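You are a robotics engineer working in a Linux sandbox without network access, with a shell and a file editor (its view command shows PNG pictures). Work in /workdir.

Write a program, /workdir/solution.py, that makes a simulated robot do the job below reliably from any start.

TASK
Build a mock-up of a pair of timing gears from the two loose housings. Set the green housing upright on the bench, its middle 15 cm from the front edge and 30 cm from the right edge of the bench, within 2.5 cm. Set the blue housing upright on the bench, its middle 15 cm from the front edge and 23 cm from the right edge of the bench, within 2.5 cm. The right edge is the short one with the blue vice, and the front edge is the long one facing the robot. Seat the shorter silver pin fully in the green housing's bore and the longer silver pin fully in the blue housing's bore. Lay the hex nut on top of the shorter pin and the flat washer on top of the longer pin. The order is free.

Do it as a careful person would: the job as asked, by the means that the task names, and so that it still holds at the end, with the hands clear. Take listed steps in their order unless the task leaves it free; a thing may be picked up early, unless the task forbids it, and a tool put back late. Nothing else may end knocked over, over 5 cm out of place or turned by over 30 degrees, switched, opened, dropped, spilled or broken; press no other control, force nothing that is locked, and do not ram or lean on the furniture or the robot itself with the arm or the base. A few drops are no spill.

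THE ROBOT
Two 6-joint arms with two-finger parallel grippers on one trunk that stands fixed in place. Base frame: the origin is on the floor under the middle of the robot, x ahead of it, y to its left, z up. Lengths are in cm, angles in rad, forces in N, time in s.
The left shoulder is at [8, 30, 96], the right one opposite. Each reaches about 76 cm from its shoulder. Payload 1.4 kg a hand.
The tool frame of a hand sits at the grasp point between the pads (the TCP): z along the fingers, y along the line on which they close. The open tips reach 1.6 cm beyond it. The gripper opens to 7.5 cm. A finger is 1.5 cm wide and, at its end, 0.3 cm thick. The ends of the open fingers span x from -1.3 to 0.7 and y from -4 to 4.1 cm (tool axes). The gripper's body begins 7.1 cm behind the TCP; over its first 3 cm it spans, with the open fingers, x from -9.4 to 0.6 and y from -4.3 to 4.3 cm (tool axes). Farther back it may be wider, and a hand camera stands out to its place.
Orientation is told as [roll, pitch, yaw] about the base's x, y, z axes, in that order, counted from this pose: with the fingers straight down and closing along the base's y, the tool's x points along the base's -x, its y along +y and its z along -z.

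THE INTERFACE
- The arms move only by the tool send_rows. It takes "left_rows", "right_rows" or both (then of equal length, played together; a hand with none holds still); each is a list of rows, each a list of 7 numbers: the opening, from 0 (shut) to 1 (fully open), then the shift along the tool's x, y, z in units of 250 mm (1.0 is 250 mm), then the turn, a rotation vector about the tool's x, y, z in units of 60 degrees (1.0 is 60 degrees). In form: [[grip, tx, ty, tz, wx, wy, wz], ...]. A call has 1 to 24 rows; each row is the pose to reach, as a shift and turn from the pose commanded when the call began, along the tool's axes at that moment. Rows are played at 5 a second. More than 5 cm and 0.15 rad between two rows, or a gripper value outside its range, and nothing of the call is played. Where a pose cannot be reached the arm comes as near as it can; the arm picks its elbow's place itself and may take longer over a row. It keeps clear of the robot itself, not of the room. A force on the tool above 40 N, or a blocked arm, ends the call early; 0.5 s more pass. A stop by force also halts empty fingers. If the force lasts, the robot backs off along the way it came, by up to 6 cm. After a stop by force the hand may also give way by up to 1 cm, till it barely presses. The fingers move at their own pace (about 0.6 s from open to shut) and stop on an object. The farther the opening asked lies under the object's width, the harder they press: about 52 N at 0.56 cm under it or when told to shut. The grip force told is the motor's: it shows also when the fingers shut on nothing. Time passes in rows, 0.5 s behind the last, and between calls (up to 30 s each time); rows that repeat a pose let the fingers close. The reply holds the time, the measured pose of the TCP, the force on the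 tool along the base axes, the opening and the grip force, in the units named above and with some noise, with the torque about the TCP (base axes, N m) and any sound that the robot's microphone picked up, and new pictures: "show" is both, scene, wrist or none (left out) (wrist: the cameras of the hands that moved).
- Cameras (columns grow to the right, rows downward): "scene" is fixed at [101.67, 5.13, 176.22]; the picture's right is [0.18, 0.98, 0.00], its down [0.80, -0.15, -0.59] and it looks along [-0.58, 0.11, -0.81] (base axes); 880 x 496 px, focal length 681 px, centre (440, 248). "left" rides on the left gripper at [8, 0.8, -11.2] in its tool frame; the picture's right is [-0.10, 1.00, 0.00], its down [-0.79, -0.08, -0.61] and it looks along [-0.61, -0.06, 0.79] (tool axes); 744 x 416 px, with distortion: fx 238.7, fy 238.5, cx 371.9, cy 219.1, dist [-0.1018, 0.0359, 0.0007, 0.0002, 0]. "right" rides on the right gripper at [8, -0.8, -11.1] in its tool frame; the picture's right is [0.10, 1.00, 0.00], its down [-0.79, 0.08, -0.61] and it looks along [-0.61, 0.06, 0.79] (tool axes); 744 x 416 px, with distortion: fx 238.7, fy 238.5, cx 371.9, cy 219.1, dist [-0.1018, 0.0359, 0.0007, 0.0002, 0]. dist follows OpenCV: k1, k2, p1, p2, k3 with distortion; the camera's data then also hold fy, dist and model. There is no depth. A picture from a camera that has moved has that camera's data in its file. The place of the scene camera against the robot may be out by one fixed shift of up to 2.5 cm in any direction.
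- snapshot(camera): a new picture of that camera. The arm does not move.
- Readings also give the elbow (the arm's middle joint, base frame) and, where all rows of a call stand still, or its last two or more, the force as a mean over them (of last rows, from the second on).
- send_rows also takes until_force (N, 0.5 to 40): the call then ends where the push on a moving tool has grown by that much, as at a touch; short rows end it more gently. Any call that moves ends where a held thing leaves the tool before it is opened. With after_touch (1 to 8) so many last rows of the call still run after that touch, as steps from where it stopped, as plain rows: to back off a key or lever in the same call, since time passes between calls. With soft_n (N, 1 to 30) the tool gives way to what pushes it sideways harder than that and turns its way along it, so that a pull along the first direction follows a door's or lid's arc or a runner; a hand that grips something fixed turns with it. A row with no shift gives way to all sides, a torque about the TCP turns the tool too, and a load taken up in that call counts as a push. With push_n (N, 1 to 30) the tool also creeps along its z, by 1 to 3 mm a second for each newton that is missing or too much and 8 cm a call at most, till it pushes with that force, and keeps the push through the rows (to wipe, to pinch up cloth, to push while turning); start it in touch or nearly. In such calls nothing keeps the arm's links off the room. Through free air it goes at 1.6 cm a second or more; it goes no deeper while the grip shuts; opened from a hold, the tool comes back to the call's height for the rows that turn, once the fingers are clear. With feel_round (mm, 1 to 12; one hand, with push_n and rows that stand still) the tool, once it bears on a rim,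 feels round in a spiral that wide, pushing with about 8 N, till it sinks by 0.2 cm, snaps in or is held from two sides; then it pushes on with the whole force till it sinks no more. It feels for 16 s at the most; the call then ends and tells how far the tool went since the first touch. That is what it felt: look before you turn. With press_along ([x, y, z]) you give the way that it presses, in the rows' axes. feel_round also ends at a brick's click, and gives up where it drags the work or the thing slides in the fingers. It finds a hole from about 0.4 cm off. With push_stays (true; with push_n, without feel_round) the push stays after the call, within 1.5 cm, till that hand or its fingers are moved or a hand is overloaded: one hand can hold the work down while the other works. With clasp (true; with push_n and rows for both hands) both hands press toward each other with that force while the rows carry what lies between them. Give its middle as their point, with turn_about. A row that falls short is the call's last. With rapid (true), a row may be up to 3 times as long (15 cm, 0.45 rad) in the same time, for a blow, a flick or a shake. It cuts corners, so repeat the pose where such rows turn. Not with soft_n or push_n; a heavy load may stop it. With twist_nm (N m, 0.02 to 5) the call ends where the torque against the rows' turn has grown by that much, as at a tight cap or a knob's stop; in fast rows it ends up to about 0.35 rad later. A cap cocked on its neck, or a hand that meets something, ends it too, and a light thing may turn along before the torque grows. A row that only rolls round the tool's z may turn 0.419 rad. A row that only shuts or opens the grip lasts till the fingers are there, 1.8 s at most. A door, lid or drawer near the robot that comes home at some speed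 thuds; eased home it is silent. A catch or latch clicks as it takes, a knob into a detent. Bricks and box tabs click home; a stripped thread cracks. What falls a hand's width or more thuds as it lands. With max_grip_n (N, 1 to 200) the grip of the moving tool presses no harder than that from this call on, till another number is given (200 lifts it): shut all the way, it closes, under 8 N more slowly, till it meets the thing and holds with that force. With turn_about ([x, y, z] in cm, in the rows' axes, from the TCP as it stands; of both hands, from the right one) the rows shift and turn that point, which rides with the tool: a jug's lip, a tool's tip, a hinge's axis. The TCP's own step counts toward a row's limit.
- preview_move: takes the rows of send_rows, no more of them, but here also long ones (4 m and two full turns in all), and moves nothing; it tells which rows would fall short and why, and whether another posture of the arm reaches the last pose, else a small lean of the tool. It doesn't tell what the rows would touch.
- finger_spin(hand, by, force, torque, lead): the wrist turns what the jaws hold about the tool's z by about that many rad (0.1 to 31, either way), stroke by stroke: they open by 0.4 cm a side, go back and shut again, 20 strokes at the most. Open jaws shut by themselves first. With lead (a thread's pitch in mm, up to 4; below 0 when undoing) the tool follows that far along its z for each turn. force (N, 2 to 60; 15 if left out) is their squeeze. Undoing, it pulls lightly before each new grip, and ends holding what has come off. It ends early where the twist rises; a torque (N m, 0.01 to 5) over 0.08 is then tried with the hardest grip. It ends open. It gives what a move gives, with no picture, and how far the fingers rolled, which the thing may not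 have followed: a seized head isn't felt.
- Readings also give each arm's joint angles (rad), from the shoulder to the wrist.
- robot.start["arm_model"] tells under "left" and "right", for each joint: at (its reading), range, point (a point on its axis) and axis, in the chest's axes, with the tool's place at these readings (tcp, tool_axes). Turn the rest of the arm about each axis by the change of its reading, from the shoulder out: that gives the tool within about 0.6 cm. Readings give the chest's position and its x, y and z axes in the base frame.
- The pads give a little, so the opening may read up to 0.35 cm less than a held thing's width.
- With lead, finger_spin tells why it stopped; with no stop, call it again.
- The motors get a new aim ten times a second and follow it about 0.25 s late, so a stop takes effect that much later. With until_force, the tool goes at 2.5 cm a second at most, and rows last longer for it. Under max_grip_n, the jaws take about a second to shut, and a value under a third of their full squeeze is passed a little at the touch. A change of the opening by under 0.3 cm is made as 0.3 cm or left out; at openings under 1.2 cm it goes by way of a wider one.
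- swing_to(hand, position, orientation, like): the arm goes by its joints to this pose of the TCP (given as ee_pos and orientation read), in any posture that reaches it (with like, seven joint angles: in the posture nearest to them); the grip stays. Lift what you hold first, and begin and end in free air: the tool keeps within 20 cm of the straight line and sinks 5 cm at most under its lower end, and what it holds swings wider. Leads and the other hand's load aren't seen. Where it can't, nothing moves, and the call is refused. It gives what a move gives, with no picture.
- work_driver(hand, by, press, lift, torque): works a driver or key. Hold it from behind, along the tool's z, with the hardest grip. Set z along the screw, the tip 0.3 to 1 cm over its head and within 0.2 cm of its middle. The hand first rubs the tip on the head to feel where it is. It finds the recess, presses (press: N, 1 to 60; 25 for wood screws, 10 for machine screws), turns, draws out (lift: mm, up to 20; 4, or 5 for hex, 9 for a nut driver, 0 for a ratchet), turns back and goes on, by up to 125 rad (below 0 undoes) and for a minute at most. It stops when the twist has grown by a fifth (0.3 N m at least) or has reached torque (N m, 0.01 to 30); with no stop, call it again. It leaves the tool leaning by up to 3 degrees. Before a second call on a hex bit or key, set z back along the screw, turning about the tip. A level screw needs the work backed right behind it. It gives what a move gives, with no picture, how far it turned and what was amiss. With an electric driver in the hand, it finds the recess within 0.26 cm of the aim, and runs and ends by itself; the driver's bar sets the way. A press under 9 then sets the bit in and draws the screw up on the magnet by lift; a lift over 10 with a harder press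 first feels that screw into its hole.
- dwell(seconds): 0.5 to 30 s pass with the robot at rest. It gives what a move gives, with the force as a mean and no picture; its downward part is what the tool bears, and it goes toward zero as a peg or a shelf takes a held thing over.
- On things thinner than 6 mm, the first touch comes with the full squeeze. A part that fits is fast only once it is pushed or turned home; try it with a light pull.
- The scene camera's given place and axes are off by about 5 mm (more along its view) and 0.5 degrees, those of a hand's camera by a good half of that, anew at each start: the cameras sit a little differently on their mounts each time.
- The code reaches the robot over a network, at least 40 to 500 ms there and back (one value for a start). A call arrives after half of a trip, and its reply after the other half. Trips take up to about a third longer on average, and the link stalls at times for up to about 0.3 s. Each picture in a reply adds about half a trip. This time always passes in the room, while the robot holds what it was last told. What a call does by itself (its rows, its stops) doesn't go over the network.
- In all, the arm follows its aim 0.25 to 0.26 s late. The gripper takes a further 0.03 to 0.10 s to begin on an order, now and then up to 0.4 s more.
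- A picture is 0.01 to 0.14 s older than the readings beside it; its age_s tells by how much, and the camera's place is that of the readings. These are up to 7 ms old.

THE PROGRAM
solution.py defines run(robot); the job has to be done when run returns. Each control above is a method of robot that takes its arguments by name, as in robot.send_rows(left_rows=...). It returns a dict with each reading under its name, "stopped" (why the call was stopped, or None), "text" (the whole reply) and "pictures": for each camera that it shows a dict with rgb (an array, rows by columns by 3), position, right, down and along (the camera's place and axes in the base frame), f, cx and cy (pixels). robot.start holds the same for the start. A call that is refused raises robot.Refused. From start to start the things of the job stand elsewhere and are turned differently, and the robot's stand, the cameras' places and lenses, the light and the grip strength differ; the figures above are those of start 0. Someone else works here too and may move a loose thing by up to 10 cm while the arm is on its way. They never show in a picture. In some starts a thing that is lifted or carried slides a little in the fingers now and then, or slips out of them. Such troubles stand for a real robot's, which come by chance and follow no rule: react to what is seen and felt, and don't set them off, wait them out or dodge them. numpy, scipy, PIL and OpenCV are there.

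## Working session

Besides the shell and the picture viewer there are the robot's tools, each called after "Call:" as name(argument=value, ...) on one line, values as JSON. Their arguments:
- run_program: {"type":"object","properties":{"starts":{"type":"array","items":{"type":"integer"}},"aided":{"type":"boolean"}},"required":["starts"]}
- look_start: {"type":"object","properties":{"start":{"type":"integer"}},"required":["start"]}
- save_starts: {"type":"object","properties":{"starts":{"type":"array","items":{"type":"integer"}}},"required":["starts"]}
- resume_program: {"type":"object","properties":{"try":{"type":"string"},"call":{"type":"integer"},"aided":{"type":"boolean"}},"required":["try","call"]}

Start 0 reads:
time: 0.0
left_ee_pos: [30.8, 29.75, 103.12]
left_orientation: [-0.007, -0.01, -0.01]
left_contact_force: [-0.7, -0.9, 0.6]
left_torque: [-0.04, -0.01, 0.0]
left_opening: 7.5
left_grasp_force: 0.0
left_joint angles: [0.005, 0.084, 0.0, 1.532, 1.515, 1.564, -0.003]
left_elbow: [10.2, 29.99, 122.29]
right_ee_pos: [24.79, -11.38, 103.26]
right_orientation: [0.002, -0.002, 0.005]
right_contact_force: [-0.3, -1.0, 0.0]
right_torque: [-0.01, 0.04, 0.02]
right_opening: 7.5
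right_grasp_force: 0.0
right_joint angles: [0.677, 0.113, 0.0, 1.496, 1.529, 1.571, 0.672]
right_elbow: [9.89, -26.91, 122.2]
chest position: [-0.02, -0.01, 96.01]
chest axes: [[1.0, -0.0002, 0.0], [0.0002, 1.0, 0.0], [0.0, 0.0, 1.0]]
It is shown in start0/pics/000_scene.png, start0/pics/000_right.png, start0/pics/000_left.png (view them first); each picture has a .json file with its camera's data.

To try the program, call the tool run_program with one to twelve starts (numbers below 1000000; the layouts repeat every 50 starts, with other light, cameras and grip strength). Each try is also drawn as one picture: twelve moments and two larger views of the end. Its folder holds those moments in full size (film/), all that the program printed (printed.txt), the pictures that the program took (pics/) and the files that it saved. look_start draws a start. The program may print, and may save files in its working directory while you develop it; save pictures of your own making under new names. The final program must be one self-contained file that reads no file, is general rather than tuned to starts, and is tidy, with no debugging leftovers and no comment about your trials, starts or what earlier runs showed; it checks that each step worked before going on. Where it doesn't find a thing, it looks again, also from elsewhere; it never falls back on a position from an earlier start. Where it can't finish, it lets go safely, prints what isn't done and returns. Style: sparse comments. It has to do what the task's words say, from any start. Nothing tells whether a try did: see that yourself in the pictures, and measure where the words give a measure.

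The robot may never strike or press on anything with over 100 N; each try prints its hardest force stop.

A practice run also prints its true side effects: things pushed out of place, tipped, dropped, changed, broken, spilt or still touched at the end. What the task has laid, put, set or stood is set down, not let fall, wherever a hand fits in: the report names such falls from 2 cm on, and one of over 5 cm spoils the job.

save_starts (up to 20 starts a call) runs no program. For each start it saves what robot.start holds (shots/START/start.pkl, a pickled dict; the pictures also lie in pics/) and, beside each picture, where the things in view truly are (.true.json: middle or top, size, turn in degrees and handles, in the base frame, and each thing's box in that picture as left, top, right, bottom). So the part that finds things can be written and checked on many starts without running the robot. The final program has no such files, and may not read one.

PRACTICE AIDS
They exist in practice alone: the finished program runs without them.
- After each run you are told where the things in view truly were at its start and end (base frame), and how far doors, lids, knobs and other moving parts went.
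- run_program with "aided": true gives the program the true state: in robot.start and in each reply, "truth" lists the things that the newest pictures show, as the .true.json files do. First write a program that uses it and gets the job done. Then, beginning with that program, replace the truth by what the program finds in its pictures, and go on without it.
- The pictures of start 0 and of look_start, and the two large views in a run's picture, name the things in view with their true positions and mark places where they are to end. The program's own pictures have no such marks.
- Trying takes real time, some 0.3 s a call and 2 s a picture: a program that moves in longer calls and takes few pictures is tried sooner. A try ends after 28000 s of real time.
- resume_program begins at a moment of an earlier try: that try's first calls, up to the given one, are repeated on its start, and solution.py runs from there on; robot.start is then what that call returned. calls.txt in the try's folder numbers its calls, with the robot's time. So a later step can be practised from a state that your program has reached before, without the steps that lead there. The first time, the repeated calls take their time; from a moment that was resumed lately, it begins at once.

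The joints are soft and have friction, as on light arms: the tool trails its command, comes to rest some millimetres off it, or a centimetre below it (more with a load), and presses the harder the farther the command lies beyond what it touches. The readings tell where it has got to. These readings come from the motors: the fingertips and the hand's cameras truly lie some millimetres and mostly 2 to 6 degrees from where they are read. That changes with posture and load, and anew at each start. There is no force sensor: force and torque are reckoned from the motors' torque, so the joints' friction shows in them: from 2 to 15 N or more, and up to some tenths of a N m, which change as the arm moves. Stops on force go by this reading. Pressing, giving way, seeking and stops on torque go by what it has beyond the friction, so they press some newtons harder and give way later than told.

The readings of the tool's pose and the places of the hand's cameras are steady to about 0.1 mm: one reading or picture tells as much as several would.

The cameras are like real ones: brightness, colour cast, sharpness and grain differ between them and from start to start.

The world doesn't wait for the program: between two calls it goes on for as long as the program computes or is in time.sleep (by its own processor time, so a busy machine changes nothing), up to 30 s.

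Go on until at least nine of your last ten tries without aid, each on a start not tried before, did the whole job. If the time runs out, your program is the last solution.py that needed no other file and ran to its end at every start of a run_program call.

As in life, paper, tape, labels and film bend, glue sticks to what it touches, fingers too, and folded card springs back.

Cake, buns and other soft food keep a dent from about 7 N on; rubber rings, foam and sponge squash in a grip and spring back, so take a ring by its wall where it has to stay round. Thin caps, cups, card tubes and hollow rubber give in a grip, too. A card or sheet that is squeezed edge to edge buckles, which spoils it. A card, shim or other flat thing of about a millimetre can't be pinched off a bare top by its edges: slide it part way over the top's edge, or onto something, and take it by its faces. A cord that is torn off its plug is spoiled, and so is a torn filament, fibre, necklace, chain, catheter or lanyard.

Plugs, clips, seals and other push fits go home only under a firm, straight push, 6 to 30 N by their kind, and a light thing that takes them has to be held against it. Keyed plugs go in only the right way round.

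```bash
cd /workdir; ls -laR . | head -50; cat start0/pics/*.json; nproc; free -g; python3 -c "import numpy, scipy, cv2, PIL; print(numpy.__version__, scipy.__version__, cv2.__version__, PIL.__version__)"; python3 --version
```

```text
.:
total 16
drwxr-xr-x  4 agent agent 4096 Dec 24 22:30 .
drwxr-xr-x 22 root  root  4096 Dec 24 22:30 ..
drwxr-xr-x  2 agent agent 4096 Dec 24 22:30 pics
drwxr-xr-x  3 agent agent 4096 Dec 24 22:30 start0

./pics:
total 8
drwxr-xr-x 2 agent agent 4096 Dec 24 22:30 .
drwxr-xr-x 4 agent agent 4096 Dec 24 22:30 ..

./start0:
total 12
drwxr-xr-x 3 agent agent 4096 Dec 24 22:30 .
drwxr-xr-x 4 agent agent 4096 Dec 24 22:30 ..
drwxr-xr-x 2 agent agent 4096 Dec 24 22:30 pics

./start0/pics:
total 1360
drwxr-xr-x 2 agent agent   4096 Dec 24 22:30 .
drwxr-xr-x 3 agent agent   4096 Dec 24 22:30 ..
-rw-r--r-- 1 agent agent    275 Jan  1  1970 000_left.json
-rw-r--r-- 1 agent agent 421535 Jan  1  1970 000_left.png
-rw-r--r-- 1 agent agent    275 Jan  1  1970 000_right.json
-rw-r--r-- 1 agent agent 413054 Jan  1  1970 000_right.png
-rw-r--r-- 1 agent agent    192 Jan  1  1970 000_scene.json
-rw-r--r-- 1 agent agent 535731 Jan  1  1970 000_scene.png
{"position": [22.61, 30.69, 114.18], "right": [0.1061, 0.9943, -0.0041], "down": [0.7801, -0.0807, 0.6204], "along": [0.6166, -0.069, -0.7843], "f": 238.7, "cx": 371.9, "cy": 219.1, "fy": 238.5, "dist": [-0.1018, 0.0359, 0.0007, 0.0002, 0], "model": "radial", "age_s": 0.041}{"position": [16.77, -12.29, 114.32], "right": [-0.1046, 0.9945, 0.0031], "down": [0.7848, 0.0806, 0.6146], "along": [0.6109, 0.0668, -0.7889], "f": 238.7, "cx": 371.9, "cy": 219.1, "fy": 238.5, "dist": [-0.1018, 0.0359, 0.0007, 0.0002, 0], "model": "radial", "age_s": 0.024}{"position": [101.67, 5.13, 176.22], "right": [0.185, 0.9827, 0.0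], "down": [0.7967, -0.15, -0.5855], "along": [-0.5753, 0.1083, -0.8107], "f": 681.4, "cx": 440.0, "cy": 248.0, "age_s": 0.073}2
               total        used        free      shared  buff/cache   available
Mem:               3           0           3           0           0           3
Swap:              0           0           0
2.3.5 1.16.1 4.12.0 12.3.0
Python 3.13.15
```

View /workdir/start0/pics/000_scene.png

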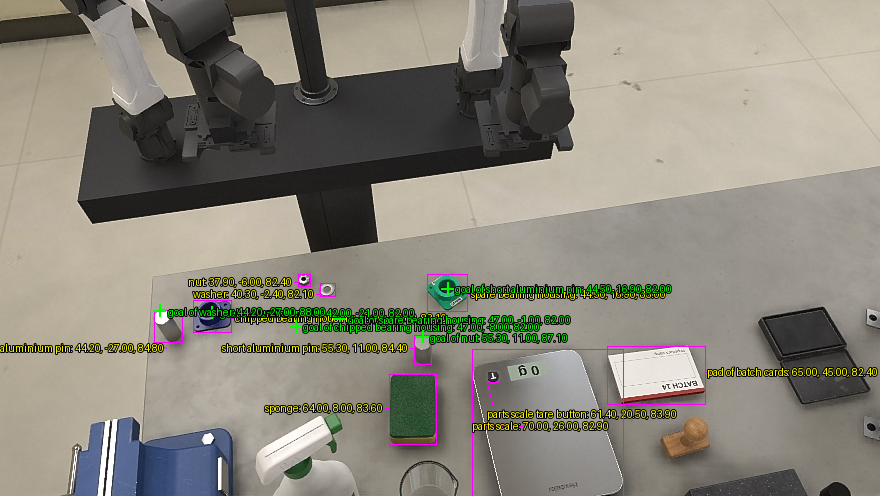

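View /workdir/start0/pics/000_right.png

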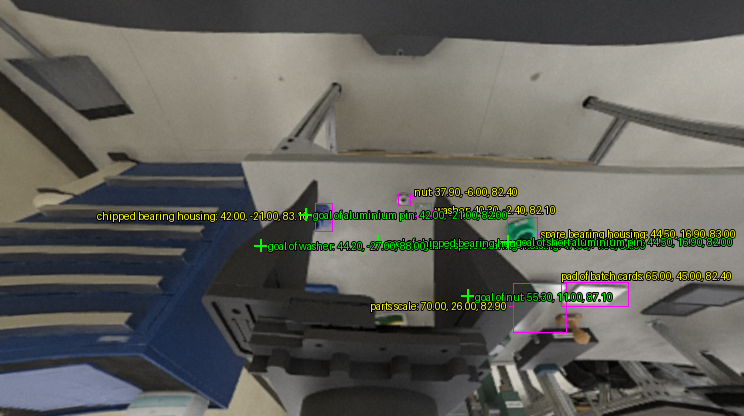

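View /workdir/start0/pics/000_left.png

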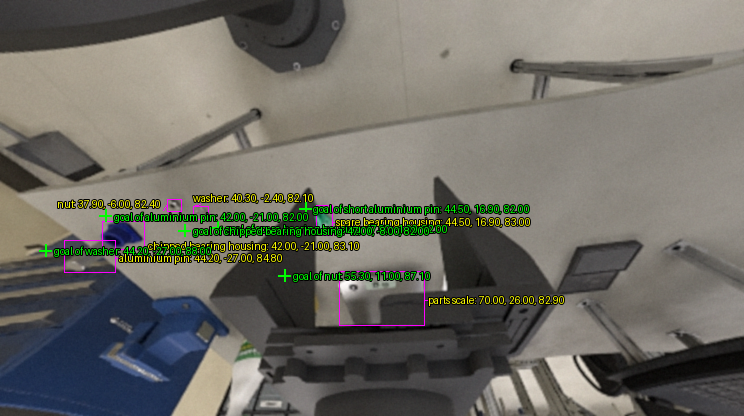

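Call:
save_starts(starts=[0,1,2,3,4,5,6,7,8,9,10,11,12,13,14,15,16,17,18,19])

```text
shots/0: start.pkl, pics/000_scene.true.json, pics/000_right.true.json, pics/000_left.true.json
shots/1: start.pkl, pics/000_scene.true.json, pics/000_right.true.json, pics/000_left.true.json
shots/2: start.pkl, pics/000_scene.true.json, pics/000_right.true.json, pics/000_left.true.json
shots/3: start.pkl, pics/000_scene.true.json, pics/000_right.true.json, pics/000_left.true.json
shots/4: start.pkl, pics/000_scene.true.json, pics/000_right.true.json, pics/000_left.true.json
shots/5: start.pkl, pics/000_scene.true.json, pics/000_right.true.json, pics/000_left.true.json
shots/6: start.pkl, pics/000_scene.true.json, pics/000_right.true.json, pics/000_left.true.json
shots/7: start.pkl, pics/000_scene.true.json, pics/000_right.true.json, pics/000_left.true.json
shots/8: start.pkl, pics/000_scene.true.json, pics/000_right.true.json, pics/000_left.true.json
shots/9: start.pkl, pics/000_scene.true.json, pics/000_right.true.json, pics/000_left.true.json
shots/10: start.pkl, pics/000_scene.true.json, pics/000_right.true.json, pics/000_left.true.json
shots/11: start.pkl, pics/000_scene.true.json, pics/000_right.true.json, pics/000_left.true.json
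shots/12: start.pkl, pics/000_scene.true.json, pics/000_right.true.json, pics/000_left.true.json
shots/13: start.pkl, pics/000_scene.true.json, pics/000_right.true.json, pics/000_left.true.json
shots/14: start.pkl, pics/000_scene.true.json, pics/000_right.true.json, pics/000_left.true.json
shots/15: start.pkl, pics/000_scene.true.json, pics/000_right.true.json, pics/000_left.true.json
shots/16: start.pkl, pics/000_scene.true.json, pics/000_right.true.json, pics/000_left.true.json
shots/17: start.pkl, pics/000_scene.true.json, pics/000_right.true.json, pics/000_left.true.json
shots/18: start.pkl, pics/000_scene.true.json, pics/000_right.true.json, pics/000_left.true.json
shots/19: start.pkl, pics/000_scene.true.json, pics/000_right.true.json, pics/000_left.true.json
```

```bash
cd /workdir; ls -R shots/0; cat shots/0/pics/000_scene.true.json; echo; python3 -c "
import pickle
s=pickle.load(open('shots/0/start.pkl','rb'))
for k,v in s.items():
    if k=='pictures':
        for c,p in v.items():
            print(c,{a:(b if a!='rgb' else b.shape) for a,b in p.items()})
    else: print(k,repr(v))
"
```

```text
shots/0:
pics
start.pkl

shots/0/pics:
000_left.json
000_left.png
000_left.true.json
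000_right.json
000_right.png
000_right.true.json
000_scene.json
000_scene.png
000_scene.true.json
{"time_s": 0.0, "things": [{"name": "spare bearing housing", "centre": [44.5, 16.9, 83.0], "size": [5.8, 4.8, 2.0], "yaw": -152.0, "tilt": 0, "foot_top_z": [82.0, 84.0], "box": [427, 274, 467, 311]}, {"name": "right bench top", "top": [46.0, 29.0, 82.0], "size": [112.0, 26.0], "yaw": -90.0}, {"name": "chipped bearing housing", "centre": [42.0, -21.0, 83.1], "size": [5.8, 4.8, 2.3], "yaw": -90.0, "tilt": 0, "foot_top_z": [82.0, 84.3], "box": [193, 300, 231, 332]}, {"name": "short aluminium pin", "centre": [55.3, 11.0, 84.4], "size": [2.5, 2.5, 4.8], "yaw": -156.0, "tilt": 0, "foot_top_z": [82.0, 86.8], "box": [414, 335, 431, 364]}, {"name": "bore", "top": [44.5, 16.9, 82.0], "size": [2.7, 2.7], "yaw": -132.0}, {"name": "aluminium pin", "centre": [44.2, -27.0, 84.8], "size": [2.5, 2.5, 5.7], "yaw": 174.0, "tilt": 0, "foot_top_z": [82.0, 87.7], "box": [154, 310, 182, 342]}, {"name": "bore", "top": [42.0, -21.0, 82.0], "size": [2.7, 2.7], "yaw": -102.0}, {"name": "nut", "centre": [37.9, -6.0, 82.4], "size": [1.9, 1.6, 0.8], "yaw": -122.0, "tilt": 0, "foot_top_z": [82.0, 82.8], "box": [298, 274, 310, 286]}, {"name": "washer", "centre": [40.3, -2.4, 82.1], "size": [2.4, 2.4, 0.3], "yaw": 95.0, "tilt": 0, "foot_top_z": [82.0, 82.3], "box": [320, 283, 335, 296]}, {"name": "parts scale tare button", "centre": [61.4, 20.5, 83.9], "handles": [[61.4, 20.5, 84.1]], "moves": "slides", "axis": [0.0, 0.0, -1.0], "now": -0.0, "shut_open": [0.0, 0.2], "box": [487, 371, 499, 382]}, {"name": "pad of batch cards", "centre": [65.0, 45.0, 82.4], "size": [12.7, 7.6, 0.9], "yaw": -93.0, "tilt": 0, "foot_top_z": [82.0, 82.9], "box": [607, 346, 705, 404]}, {"name": "parts scale", "centre": [70.0, 26.0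, 82.9], "size": [17.0, 22.0, 1.8], "yaw": -90.0, "tilt": 0, "foot_top_z": [82.0, 83.8], "box": [472, 349, 623, 496]}, {"name": "sponge", "centre": [64.0, 8.0, 83.6], "corners": [[68.9, 10.2, 82.3], [60.1, 11.7, 82.3], [59.1, 5.8, 83.7], [67.9, 4.3, 84.9]], "top_z": 85.2, "box": [389, 374, 436, 444]}]}
stopped None
text 'time: 0.0\nleft_ee_pos: [30.8, 29.75, 103.12]\nleft_orientation: [-0.007, -0.01, -0.01]\nleft_contact_force: [-0.7, -0.9, 0.6]\nleft_torque: [-0.04, -0.01, 0.0]\nleft_opening: 7.5\nleft_grasp_force: 0.0\nleft_joint angles: [0.005, 0.084, 0.0, 1.532, 1.515, 1.564, -0.003]\nleft_elbow: [10.2, 29.99, 122.29]\nright_ee_pos: [24.79, -11.38, 103.26]\nright_orientation: [0.002, -0.002, 0.005]\nright_contact_force: [-0.3, -1.0, 0.0]\nright_torque: [-0.01, 0.04, 0.02]\nright_opening: 7.5\nright_grasp_force: 0.0\nright_joint angles: [0.677, 0.113, 0.0, 1.496, 1.529, 1.571, 0.672]\nright_elbow: [9.89, -26.91, 122.2]\nchest position: [-0.02, -0.01, 96.01]\nchest axes: [[1.0, -0.0002, 0.0], [0.0002, 1.0, 0.0], [0.0, 0.0, 1.0]]'
time 0.0
left_ee_pos [30.8, 29.75, 103.12]
left_orientation [-0.007, -0.01, -0.01]
left_contact_force [-0.7, -0.9, 0.6]
left_torque [-0.04, -0.01, 0.0]
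left_opening 7.5
left_grasp_force 0.0
left_joint angles [0.005, 0.084, 0.0, 1.532, 1.515, 1.564, -0.003]
left_elbow [10.2, 29.99, 122.29]
right_ee_pos [24.79, -11.38, 103.26]
right_orientation [0.002, -0.002, 0.005]
right_contact_force [-0.3, -1.0, 0.0]
right_torque [-0.01, 0.04, 0.02]
right_opening 7.5
right_grasp_force 0.0
right_joint angles [0.677, 0.113, 0.0, 1.496, 1.529, 1.571, 0.672]
right_elbow [9.89, -26.91, 122.2]
chest position [-0.02, -0.01, 96.01]
chest axes [[1.0, -0.0002, 0.0], [0.0002, 1.0, 0.0], [0.0, 0.0, 1.0]]
scene {'position': array([101.67,   5.13, 176.22]), 'right': array([0.185 , 0.9827, 0.    ]), 'down': array([ 0.7967, -0.15  , -0.5855]), 'along': array([-0.5753,  0.1083, -0.8107]), 'f': 681.4, 'cx': 440.0, 'cy': 248.0, 'age_s': 0.073, 'rgb': (496, 880, 3)}
right {'position': array([ 16.77, -12.29, 114.32]), 'right': array([-0.1046,  0.9945,  0.0031]), 'down': array([0.7848, 0.0806, 0.6146]), 'along': array([ 0.6109,  0.0668, -0.7889]), 'f': 238.7, 'cx': 371.9, 'cy': 219.1, 'fy': 238.5, 'dist': array([-0.1018,  0.0359,  0.0007,  0.0002,  0.    ]), 'model': 'radial', 'age_s': 0.024, 'rgb': (416, 744, 3)}
left {'position': array([ 22.61,  30.69, 114.18]), 'right': array([ 0.1061,  0.9943, -0.0041]), 'down': array([ 0.7801, -0.0807,  0.6204]), 'along': array([ 0.6166, -0.069 , -0.7843]), 'f': 238.7, 'cx': 371.9, 'cy': 219.1, 'fy': 238.5, 'dist': array([-0.1018,  0.0359,  0.0007,  0.0002,  0.    ]), 'model': 'radial', 'age_s': 0.041, 'rgb': (416, 744, 3)}
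arm_model {'left': {'at': [0.00593, 0.0836, 0.0, 1.53275, 1.51529, 1.56399, -0.00436], 'range': [[-2.58309, 3.01942], [-1.53589, 2.05949], [0.0, 0.0], [0.03491, 3.05433], [-1.53589, 1.53589], [0.03491, 3.10669], [-2.05949, 2.05949]], 'point': [[6.0, 30.0, -4.09], [8.0, 29.99, 0.0], [8.0, 29.99, 0.0], [10.21, 29.97, 26.31], [34.95, 29.82, 31.18], [38.98, 29.8, 23.82], [35.06, 29.8, 20.26]], 'axis': [[0.0, 0.0, -1.0], [0.006, 1.0, 0.0], [0.0, 0.0, 0.0], [0.006, 1.0, 0.0], [0.006, 1.0, 0.0], [0.9999, -0.006, 0.0099], [-0.0099, 0.0069, 0.9999]], 'slides': [False, False, False, False, False, False, False], 'tcp': [30.79, 29.76, 7.11], 'tool_axes': [[-0.9999, 0.0103, -0.0099], [0.0104, 0.9999, -0.0068], [0.0099, -0.0069, -0.9999]]}, 'right': {'at': [0.67701, 0.11362, 0.0, 1.4954, 1.52961, 1.57097, 0.67178], 'range': [[-2.58309, 3.01942], [-1.53589, 2.05949], [0.0, 0.0], [0.03491, 3.05433], [-1.53589, 1.53589], [0.03491, 3.10669], [-2.05949, 2.05949]], 'point': [[6.0, -30.0, -4.09], [7.56, -28.75, 0.0], [7.56, -28.75, 0.0], [9.89, -26.87, 26.23], [29.15, -11.39, 31.29], [32.25, -8.9, 23.9], [29.18, -11.37, 20.36]], 'axis': [[0.0, 0.0, 1.0], [-0.6265, 0.7794, 0.0], [0.0, 0.0, 0.0], [-0.6265, 0.7794, 0.0], [-0.6265, 0.7794, 0.0], [-0.7794, -0.6265, -0.003], [0.0025, 0.0017, -1.0]], 'slides': [False, False, False, False, False, False, False], 'tcp': [24.81, -11.37, 7.25], 'tool_axes': [[-1.0, -0.0054, -0.0025], [-0.0054, 1.0, 0.0017], [0.0025, 0.0017, -1.0]]}}
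```

View /workdir/shots/0/pics/000_scene.png

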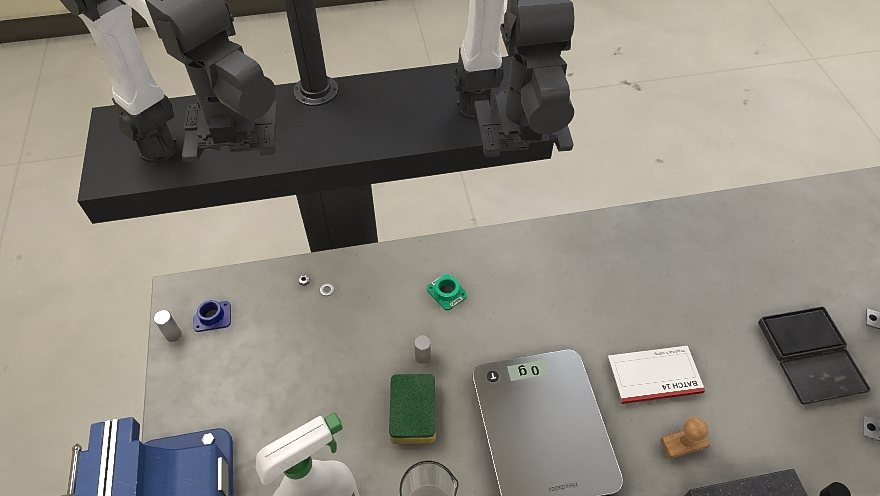

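```bash
cd /workdir; mkdir -p tmp; cat > tmp/mont.py <<'E'
import cv2,numpy as np,sys
def mont(ims,cols,scale=1):
    ims=[cv2.resize(i,None,fx=scale,fy=scale,interpolation=cv2.INTER_AREA if scale<1 else cv2.INTER_CUBIC) if scale!=1 else i for i in ims]
    while len(ims)%cols: ims.append(np.zeros_like(ims[0]))
    return np.vstack([np.hstack(ims[i:i+cols]) for i in range(0,len(ims),cols)])
E
python3 -c "
import sys;sys.path.insert(0,'tmp')
from mont import *
import json,pickle
for a in (1,7,13):
    ims=[]
    for s in range(a,a+6):
        im=cv2.imread(f'shots/{s}/pics/000_scene.png'); cv2.putText(im,str(s),(10,30),0,1,(0,0,255),2); ims.append(im)
    cv2.imwrite(f'tmp/m{a}.png',mont(ims,2))
for s in range(20):
    t=json.load(open(f'shots/{s}/pics/000_scene.true.json'))['things']
    st=pickle.load(open(f'shots/{s}/start.pkl','rb'))
    print(s, 'cam',st['pictures']['scene']['position'],st['pictures']['scene']['f'],'L',st['left_ee_pos'],'R',st['right_ee_pos'],st['chest position'])
    for o in t:
        if any(k in o['name'] for k in ('housing','pin','nut','washer','bench')):
            print('    ',o['name'],o.get('centre',o.get('top')),o['size'],o['yaw'],o.get('tilt'))
"
```

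```text
0 cam [101.67   5.13 176.22] 681.4 L [30.8, 29.75, 103.12] R [24.79, -11.38, 103.26] [-0.02, -0.01, 96.01]
     spare bearing housing [44.5, 16.9, 83.0] [5.8, 4.8, 2.0] -152.0 0
     right bench top [46.0, 29.0, 82.0] [112.0, 26.0] -90.0 None
     chipped bearing housing [42.0, -21.0, 83.1] [5.8, 4.8, 2.3] -90.0 0
     short aluminium pin [55.3, 11.0, 84.4] [2.5, 2.5, 4.8] -156.0 0
     aluminium pin [44.2, -27.0, 84.8] [2.5, 2.5, 5.7] 174.0 0
     nut [37.9, -6.0, 82.4] [1.9, 1.6, 0.8] -122.0 0
     washer [40.3, -2.4, 82.1] [2.4, 2.4, 0.3] 95.0 0
1 cam [ 92.06 -84.41 164.85] 681.4 L [39.78, 29.84, 88.79] R [39.51, -30.35, 88.57] [0.0, 0.0, 95.98]
     spare bearing housing [51.0, 22.7, 83.0] [5.8, 4.8, 2.0] 173.0 0
     right bench top [56.0, 34.0, 82.0] [112.0, 26.0] -90.0 None
     chipped bearing housing [50.5, -8.5, 83.1] [5.8, 4.8, 2.3] -84.0 0
     short aluminium pin [54.2, 11.2, 84.4] [2.5, 2.5, 4.8] 82.0 0
     aluminium pin [62.0, -19.1, 84.8] [2.5, 2.5, 5.7] 64.0 0
     nut [49.5, -2.5, 82.4] [1.9, 1.6, 0.8] 127.0 0
     washer [43.9, 2.4, 82.1] [2.4, 2.4, 0.3] 80.0 0
2 cam [106.73  26.46 182.49] 681.4 L [25.64, 46.8, 102.9] R [39.72, -29.95, 88.44] [-0.01, 0.01, 96.01]
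     spare bearing housing [55.8, 14.7, 83.0] [5.8, 4.8, 2.0] 85.0 0
     right bench top [56.0, 29.0, 82.0] [112.0, 26.0] -90.0 None
     chipped bearing housing [53.6, -15.6, 83.1] [5.8, 4.8, 2.3] 158.0 0
     short aluminium pin [62.9, 23.2, 84.4] [2.5, 2.5, 4.8] 9.0 0
     aluminium pin [64.4, -6.1, 84.8] [2.5, 2.5, 5.7] 74.0 0
     nut [47.7, 6.6, 82.4] [1.9, 1.6, 0.8] -155.0 0
     washer [43.8, -8.2, 82.1] [2.4, 2.4, 0.3] 174.0 0
3 cam [100.07  53.15 178.35] 679.8 L [27.41, 44.71, 102.92] R [28.36, -17.65, 103.26] [-0.01, 0.01, 95.99]
     spare bearing housing [42.3, 10.4, 83.0] [5.8, 4.8, 2.0] -112.0 0
     right bench top [46.0, 29.0, 82.0] [112.0, 26.0] -90.0 None
     chipped bearing housing [39.7, -16.7, 83.1] [5.8, 4.8, 2.3] -94.0 0
     short aluminium pin [45.2, 23.5, 84.4] [2.5, 2.5, 4.8] 42.0 0
     aluminium pin [53.4, -23.0, 84.8] [2.5, 2.5, 5.7] 9.0 0
     nut [41.2, -5.4, 82.4] [1.9, 1.6, 0.8] 21.0 0
     washer [33.1, -13.4, 82.1] [2.4, 2.4, 0.3] -95.0 0
4 cam [ 70.85 -52.37 157.67] 519.5 L [30.62, 29.9, 103.37] R [24.69, -12.3, 103.59] [0.0, 0.0, 95.99]
     spare bearing housing [46.7, 13.0, 83.0] [5.8, 4.8, 2.0] -102.0 0
     right bench top [51.0, 29.0, 82.0] [112.0, 26.0] -90.0 None
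     chipped bearing housing [48.4, -19.3, 83.1] [5.8, 4.8, 2.3] 115.0 0
     short aluminium pin [60.4, 1.9, 84.4] [2.5, 2.5, 4.8] -162.0 0
     aluminium pin [60.4, -7.7, 84.8] [2.5, 2.5, 5.7] -126.0 0
     nut [50.2, 5.7, 82.4] [1.9, 1.6, 0.8] 121.0 0
     washer [40.7, -15.2, 82.1] [2.4, 2.4, 0.3] 156.0 0
5 cam [112.04  15.75 177.09] 654.3 L [30.71, 29.99, 103.21] R [27.58, -19.0, 103.3] [0.01, 0.01, 95.99]
     spare bearing housing [49.2, 8.1, 83.0] [5.8, 4.8, 2.0] -60.0 0
     right bench top [51.0, 24.0, 82.0] [112.0, 26.0] -90.0 None
     chipped bearing housing [50.7, -26.7, 83.1] [5.8, 4.8, 2.3] -176.0 0
     short aluminium pin [59.5, -5.8, 84.4] [2.5, 2.5, 4.8] 40.0 0
     aluminium pin [64.2, -29.9, 84.8] [2.5, 2.5, 5.7] -177.0 0
     nut [49.4, 1.2, 82.4] [1.9, 1.6, 0.8] 83.0 0
     washer [43.8, -13.2, 82.1] [2.4, 2.4, 0.3] -57.0 0
6 cam [126.71  55.19 151.05] 681.4 L [30.59, 30.01, 103.12] R [25.18, -10.81, 103.22] [0.0, -0.02, 96.0]
     spare bearing housing [46.8, 22.0, 83.0] [5.8, 4.8, 2.0] 9.0 0
     right bench top [51.0, 29.0, 82.0] [112.0, 26.0] -90.0 None
     chipped bearing housing [43.7, -19.0, 83.1] [5.8, 4.8, 2.3] -37.0 0
     short aluminium pin [51.4, 5.0, 84.4] [2.5, 2.5, 4.8] -60.0 0
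     aluminium pin [59.6, -14.0, 84.8] [2.5, 2.5, 5.7] -75.0 0
     nut [38.3, 9.8, 82.4] [1.9, 1.6, 0.8] -163.0 0
     washer [39.7, -6.9, 82.1] [2.4, 2.4, 0.3] 52.0 0
7 cam [100.32 -17.53 173.9 ] 611.2 L [22.61, 49.58, 103.24] R [39.81, -29.99, 88.47] [-0.01, -0.01, 96.0]
     spare bearing housing [48.4, 28.6, 83.0] [5.8, 4.8, 2.0] -76.0 0
     right bench top [51.0, 34.0, 82.0] [112.0, 26.0] -90.0 None
     chipped bearing housing [45.4, -6.6, 83.1] [5.8, 4.8, 2.3] 161.0 0
     short aluminium pin [58.0, 31.0, 84.4] [2.5, 2.5, 4.8] 67.0 0
     aluminium pin [59.3, -2.9, 84.8] [2.5, 2.5, 5.7] 120.0 0
     nut [49.2, 15.3, 82.4] [1.9, 1.6, 0.8] 64.0 0
     washer [52.5, -12.1, 82.1] [2.4, 2.4, 0.3] 133.0 0
8 cam [119.71  64.99 164.07] 681.4 L [25.69, 46.23, 103.26] R [24.84, -11.46, 103.24] [-0.0, -0.01, 95.99]
     spare bearing housing [50.5, 20.1, 83.0] [5.8, 4.8, 2.0] 71.0 0
     right bench top [56.0, 29.0, 82.0] [112.0, 26.0] -90.0 None
     chipped bearing housing [48.2, -11.3, 83.1] [5.8, 4.8, 2.3] -177.0 0
     short aluminium pin [61.0, 12.7, 84.4] [2.5, 2.5, 4.8] 119.0 0
     aluminium pin [60.8, -14.1, 84.8] [2.5, 2.5, 5.7] 134.0 0
     nut [51.9, 8.0, 82.4] [1.9, 1.6, 0.8] 62.0 0
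     washer [48.1, -5.5, 82.1] [2.4, 2.4, 0.3] -45.0 0
9 cam [113.93  98.35 199.18] 681.4 L [24.32, 47.48, 103.17] R [24.96, -10.74, 103.21] [0.0, 0.0, 96.0]
     spare bearing housing [46.9, 27.3, 83.0] [5.8, 4.8, 2.0] 30.0 0
     right bench top [51.0, 34.0, 82.0] [112.0, 26.0] -90.0 None
     chipped bearing housing [46.1, -11.9, 83.1] [5.8, 4.8, 2.3] -92.0 0
     short aluminium pin [58.2, 22.4, 84.4] [2.5, 2.5, 4.8] 141.0 0
     aluminium pin [64.1, -18.4, 84.8] [2.5, 2.5, 5.7] 25.0 0
     nut [41.5, 20.2, 82.4] [1.9, 1.6, 0.8] 84.0 0
     washer [38.4, -7.7, 82.1] [2.4, 2.4, 0.3] 148.0 0
10 cam [ 75.68 -48.79 160.46] 552.0 L [24.85, 48.29, 102.95] R [39.38, -30.25, 88.49] [-0.01, 0.01, 96.0]
     spare bearing housing [47.1, 17.7, 83.0] [5.8, 4.8, 2.0] 36.0 0
     right bench top [51.0, 34.0, 82.0] [112.0, 26.0] -90.0 None
     chipped bearing housing [48.3, -19.0, 83.1] [5.8, 4.8, 2.3] -177.0 0
     short aluminium pin [50.9, 29.4, 84.4] [2.5, 2.5, 4.8] 29.0 0
     aluminium pin [64.7, -0.5, 84.8] [2.5, 2.5, 5.7] -172.0 0
     nut [55.3, 10.6, 82.4] [1.9, 1.6, 0.8] -39.0 0
     washer [46.2, -5.2, 82.1] [2.4, 2.4, 0.3] -171.0 0
11 cam [ 56.54 -40.17 174.4 ] 468.0 L [27.16, 45.16, 102.93] R [24.9, -11.3, 103.22] [-0.0, 0.0, 95.98]
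     spare bearing housing [41.7, 19.0, 83.0] [5.8, 4.8, 2.0] 0.0 0
     right bench top [46.0, 29.0, 82.0] [112.0, 26.0] -90.0 None
     chipped bearing housing [41.2, -22.5, 83.1] [5.8, 4.8, 2.3] -168.0 0
     short aluminium pin [51.6, 15.1, 84.4] [2.5, 2.5, 4.8] -162.0 0
     aluminium pin [58.3, -12.2, 84.8] [2.5, 2.5, 5.7] 103.0 0
     nut [41.3, -7.1, 82.4] [1.9, 1.6, 0.8] -117.0 0
     washer [39.0, -13.6, 82.1] [2.4, 2.4, 0.3] -146.0 0
12 cam [109.48  20.03 172.56] 637.7 L [30.59, 30.19, 103.21] R [24.65, -11.71, 103.26] [-0.01, -0.01, 96.01]
     spare bearing housing [41.7, 10.6, 83.0] [5.8, 4.8, 2.0] -88.0 0
     right bench top [46.0, 29.0, 82.0] [112.0, 26.0] -90.0 None
     chipped bearing housing [39.9, -13.5, 83.1] [5.8, 4.8, 2.3] -3.0 0
     short aluminium pin [42.9, 20.8, 84.4] [2.5, 2.5, 4.8] -115.0 0
     aluminium pin [59.8, -25.3, 84.8] [2.5, 2.5, 5.7] 23.0 0
     nut [34.0, 1.3, 82.4] [1.9, 1.6, 0.8] -23.0 0
     washer [36.9, -20.4, 82.1] [2.4, 2.4, 0.3] -81.0 0
13 cam [ 97.77 -17.21 173.71] 597.4 L [24.32, 12.48, 103.35] R [23.84, -13.14, 103.33] [-0.01, -0.01, 96.01]
     spare bearing housing [47.8, 10.0, 83.0] [5.8, 4.8, 2.0] 10.0 0
     right bench top [51.0, 29.0, 82.0] [112.0, 26.0] -90.0 None
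     chipped bearing housing [48.1, -15.2, 83.1] [5.8, 4.8, 2.3] -7.0 0
     short aluminium pin [54.4, 12.8, 84.4] [2.5, 2.5, 4.8] -27.0 0
     aluminium pin [58.0, -5.5, 84.8] [2.5, 2.5, 5.7] -95.0 0
     nut [42.3, -5.7, 82.4] [1.9, 1.6, 0.8] 98.0 0
     washer [46.3, -0.7, 82.1] [2.4, 2.4, 0.3] -99.0 0
14 cam [107.77  30.62 179.21] 678.1 L [26.8, 45.47, 102.92] R [24.03, -13.34, 103.59] [0.0, 0.0, 96.01]
     spare bearing housing [48.1, 24.1, 83.0] [5.8, 4.8, 2.0] -160.0 0
     right bench top [51.0, 29.0, 82.0] [112.0, 26.0] -90.0 None
     chipped bearing housing [46.0, -19.9, 83.1] [5.8, 4.8, 2.3] -4.0 0
     short aluminium pin [57.1, 22.5, 84.4] [2.5, 2.5, 4.8] -15.0 0
     aluminium pin [56.3, -21.8, 84.8] [2.5, 2.5, 5.7] -97.0 0
     nut [41.6, -1.0, 82.4] [1.9, 1.6, 0.8] -93.0 0
     washer [40.6, -21.9, 82.1] [2.4, 2.4, 0.3] -156.0 0
15 cam [128.26  36.31 154.3 ] 660.4 L [30.55, 30.01, 103.3] R [27.65, -18.94, 103.33] [-0.01, -0.01, 96.0]
     spare bearing housing [45.5, 3.5, 83.0] [5.8, 4.8, 2.0] 6.0 0
     right bench top [51.0, 24.0, 82.0] [112.0, 26.0] -90.0 None
     chipped bearing housing [46.9, -20.2, 83.1] [5.8, 4.8, 2.3] -142.0 0
     short aluminium pin [59.7, -0.5, 84.4] [2.5, 2.5, 4.8] -9.0 0
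     aluminium pin [59.8, -13.5, 84.8] [2.5, 2.5, 5.7] -71.0 0
     nut [40.1, 11.8, 82.4] [1.9, 1.6, 0.8] 99.0 0
     washer [39.7, -21.4, 82.1] [2.4, 2.4, 0.3] -140.0 0
16 cam [ 49.27 -62.42 149.05] 537.1 L [30.63, 30.01, 103.1] R [24.98, -11.13, 103.24] [0.02, 0.01, 96.01]
     spare bearing housing [46.7, 19.2, 83.0] [5.8, 4.8, 2.0] 114.0 0
     right bench top [51.0, 29.0, 82.0] [112.0, 26.0] -90.0 None
     chipped bearing housing [44.9, -18.5, 83.1] [5.8, 4.8, 2.3] 93.0 0
     short aluminium pin [44.6, 10.5, 84.4] [2.5, 2.5, 4.8] 85.0 0
     aluminium pin [57.6, -12.5, 84.8] [2.5, 2.5, 5.7] -15.0 0
     nut [49.1, 6.3, 82.4] [1.9, 1.6, 0.8] 45.0 0
     washer [39.4, -10.9, 82.1] [2.4, 2.4, 0.3] 140.0 0
17 cam [ 95.61 -35.06 164.72] 647.2 L [26.76, 45.58, 103.04] R [29.38, -16.25, 103.17] [-0.0, -0.01, 96.02]
     spare bearing housing [51.1, 22.6, 83.0] [5.8, 4.8, 2.0] 89.0 0
     right bench top [56.0, 29.0, 82.0] [112.0, 26.0] -90.0 None
     chipped bearing housing [50.3, -25.1, 83.1] [5.8, 4.8, 2.3] 45.0 0
     short aluminium pin [53.7, 12.1, 84.4] [2.5, 2.5, 4.8] 110.0 0
     aluminium pin [58.3, -17.1, 84.8] [2.5, 2.5, 5.7] -113.0 0
     nut [45.7, 5.3, 82.4] [1.9, 1.6, 0.8] 161.0 0
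     washer [47.8, -2.6, 82.1] [2.4, 2.4, 0.3] 42.0 0
18 cam [121.92   2.57 168.51] 677.5 L [39.3, 29.99, 89.11] R [24.65, -12.24, 103.61] [0.0, 0.01, 95.99]
     spare bearing housing [48.5, 17.2, 83.0] [5.8, 4.8, 2.0] 9.0 0
     right bench top [56.0, 24.0, 82.0] [112.0, 26.0] -90.0 None
     chipped bearing housing [50.9, -21.5, 83.1] [5.8, 4.8, 2.3] 123.0 0
     short aluminium pin [63.0, 15.8, 84.4] [2.5, 2.5, 4.8] -135.0 0
     aluminium pin [69.6, -29.5, 84.8] [2.5, 2.5, 5.7] -27.0 0
     nut [55.9, 6.1, 82.4] [1.9, 1.6, 0.8] 87.0 0
     washer [47.9, -9.2, 82.1] [2.4, 2.4, 0.3] 166.0 0
19 cam [ 99.35   6.78 178.55] 681.4 L [30.55, 30.01, 103.27] R [23.85, -13.05, 103.31] [0.01, -0.0, 96.0]
     spare bearing housing [40.4, 21.5, 83.0] [5.8, 4.8, 2.0] -37.0 0
     right bench top [46.0, 29.0, 82.0] [112.0, 26.0] -90.0 None
     chipped bearing housing [39.7, -25.9, 83.1] [5.8, 4.8, 2.3] -82.0 0
     short aluminium pin [47.9, 8.0, 84.4] [2.5, 2.5, 4.8] -176.0 0
     aluminium pin [49.6, -23.9, 84.8] [2.5, 2.5, 5.7] 74.0 0
     nut [41.4, 10.6, 82.4] [1.9, 1.6, 0.8] 156.0 0
     washer [40.6, -14.6, 82.1] [2.4, 2.4, 0.3] 93.0 0
```

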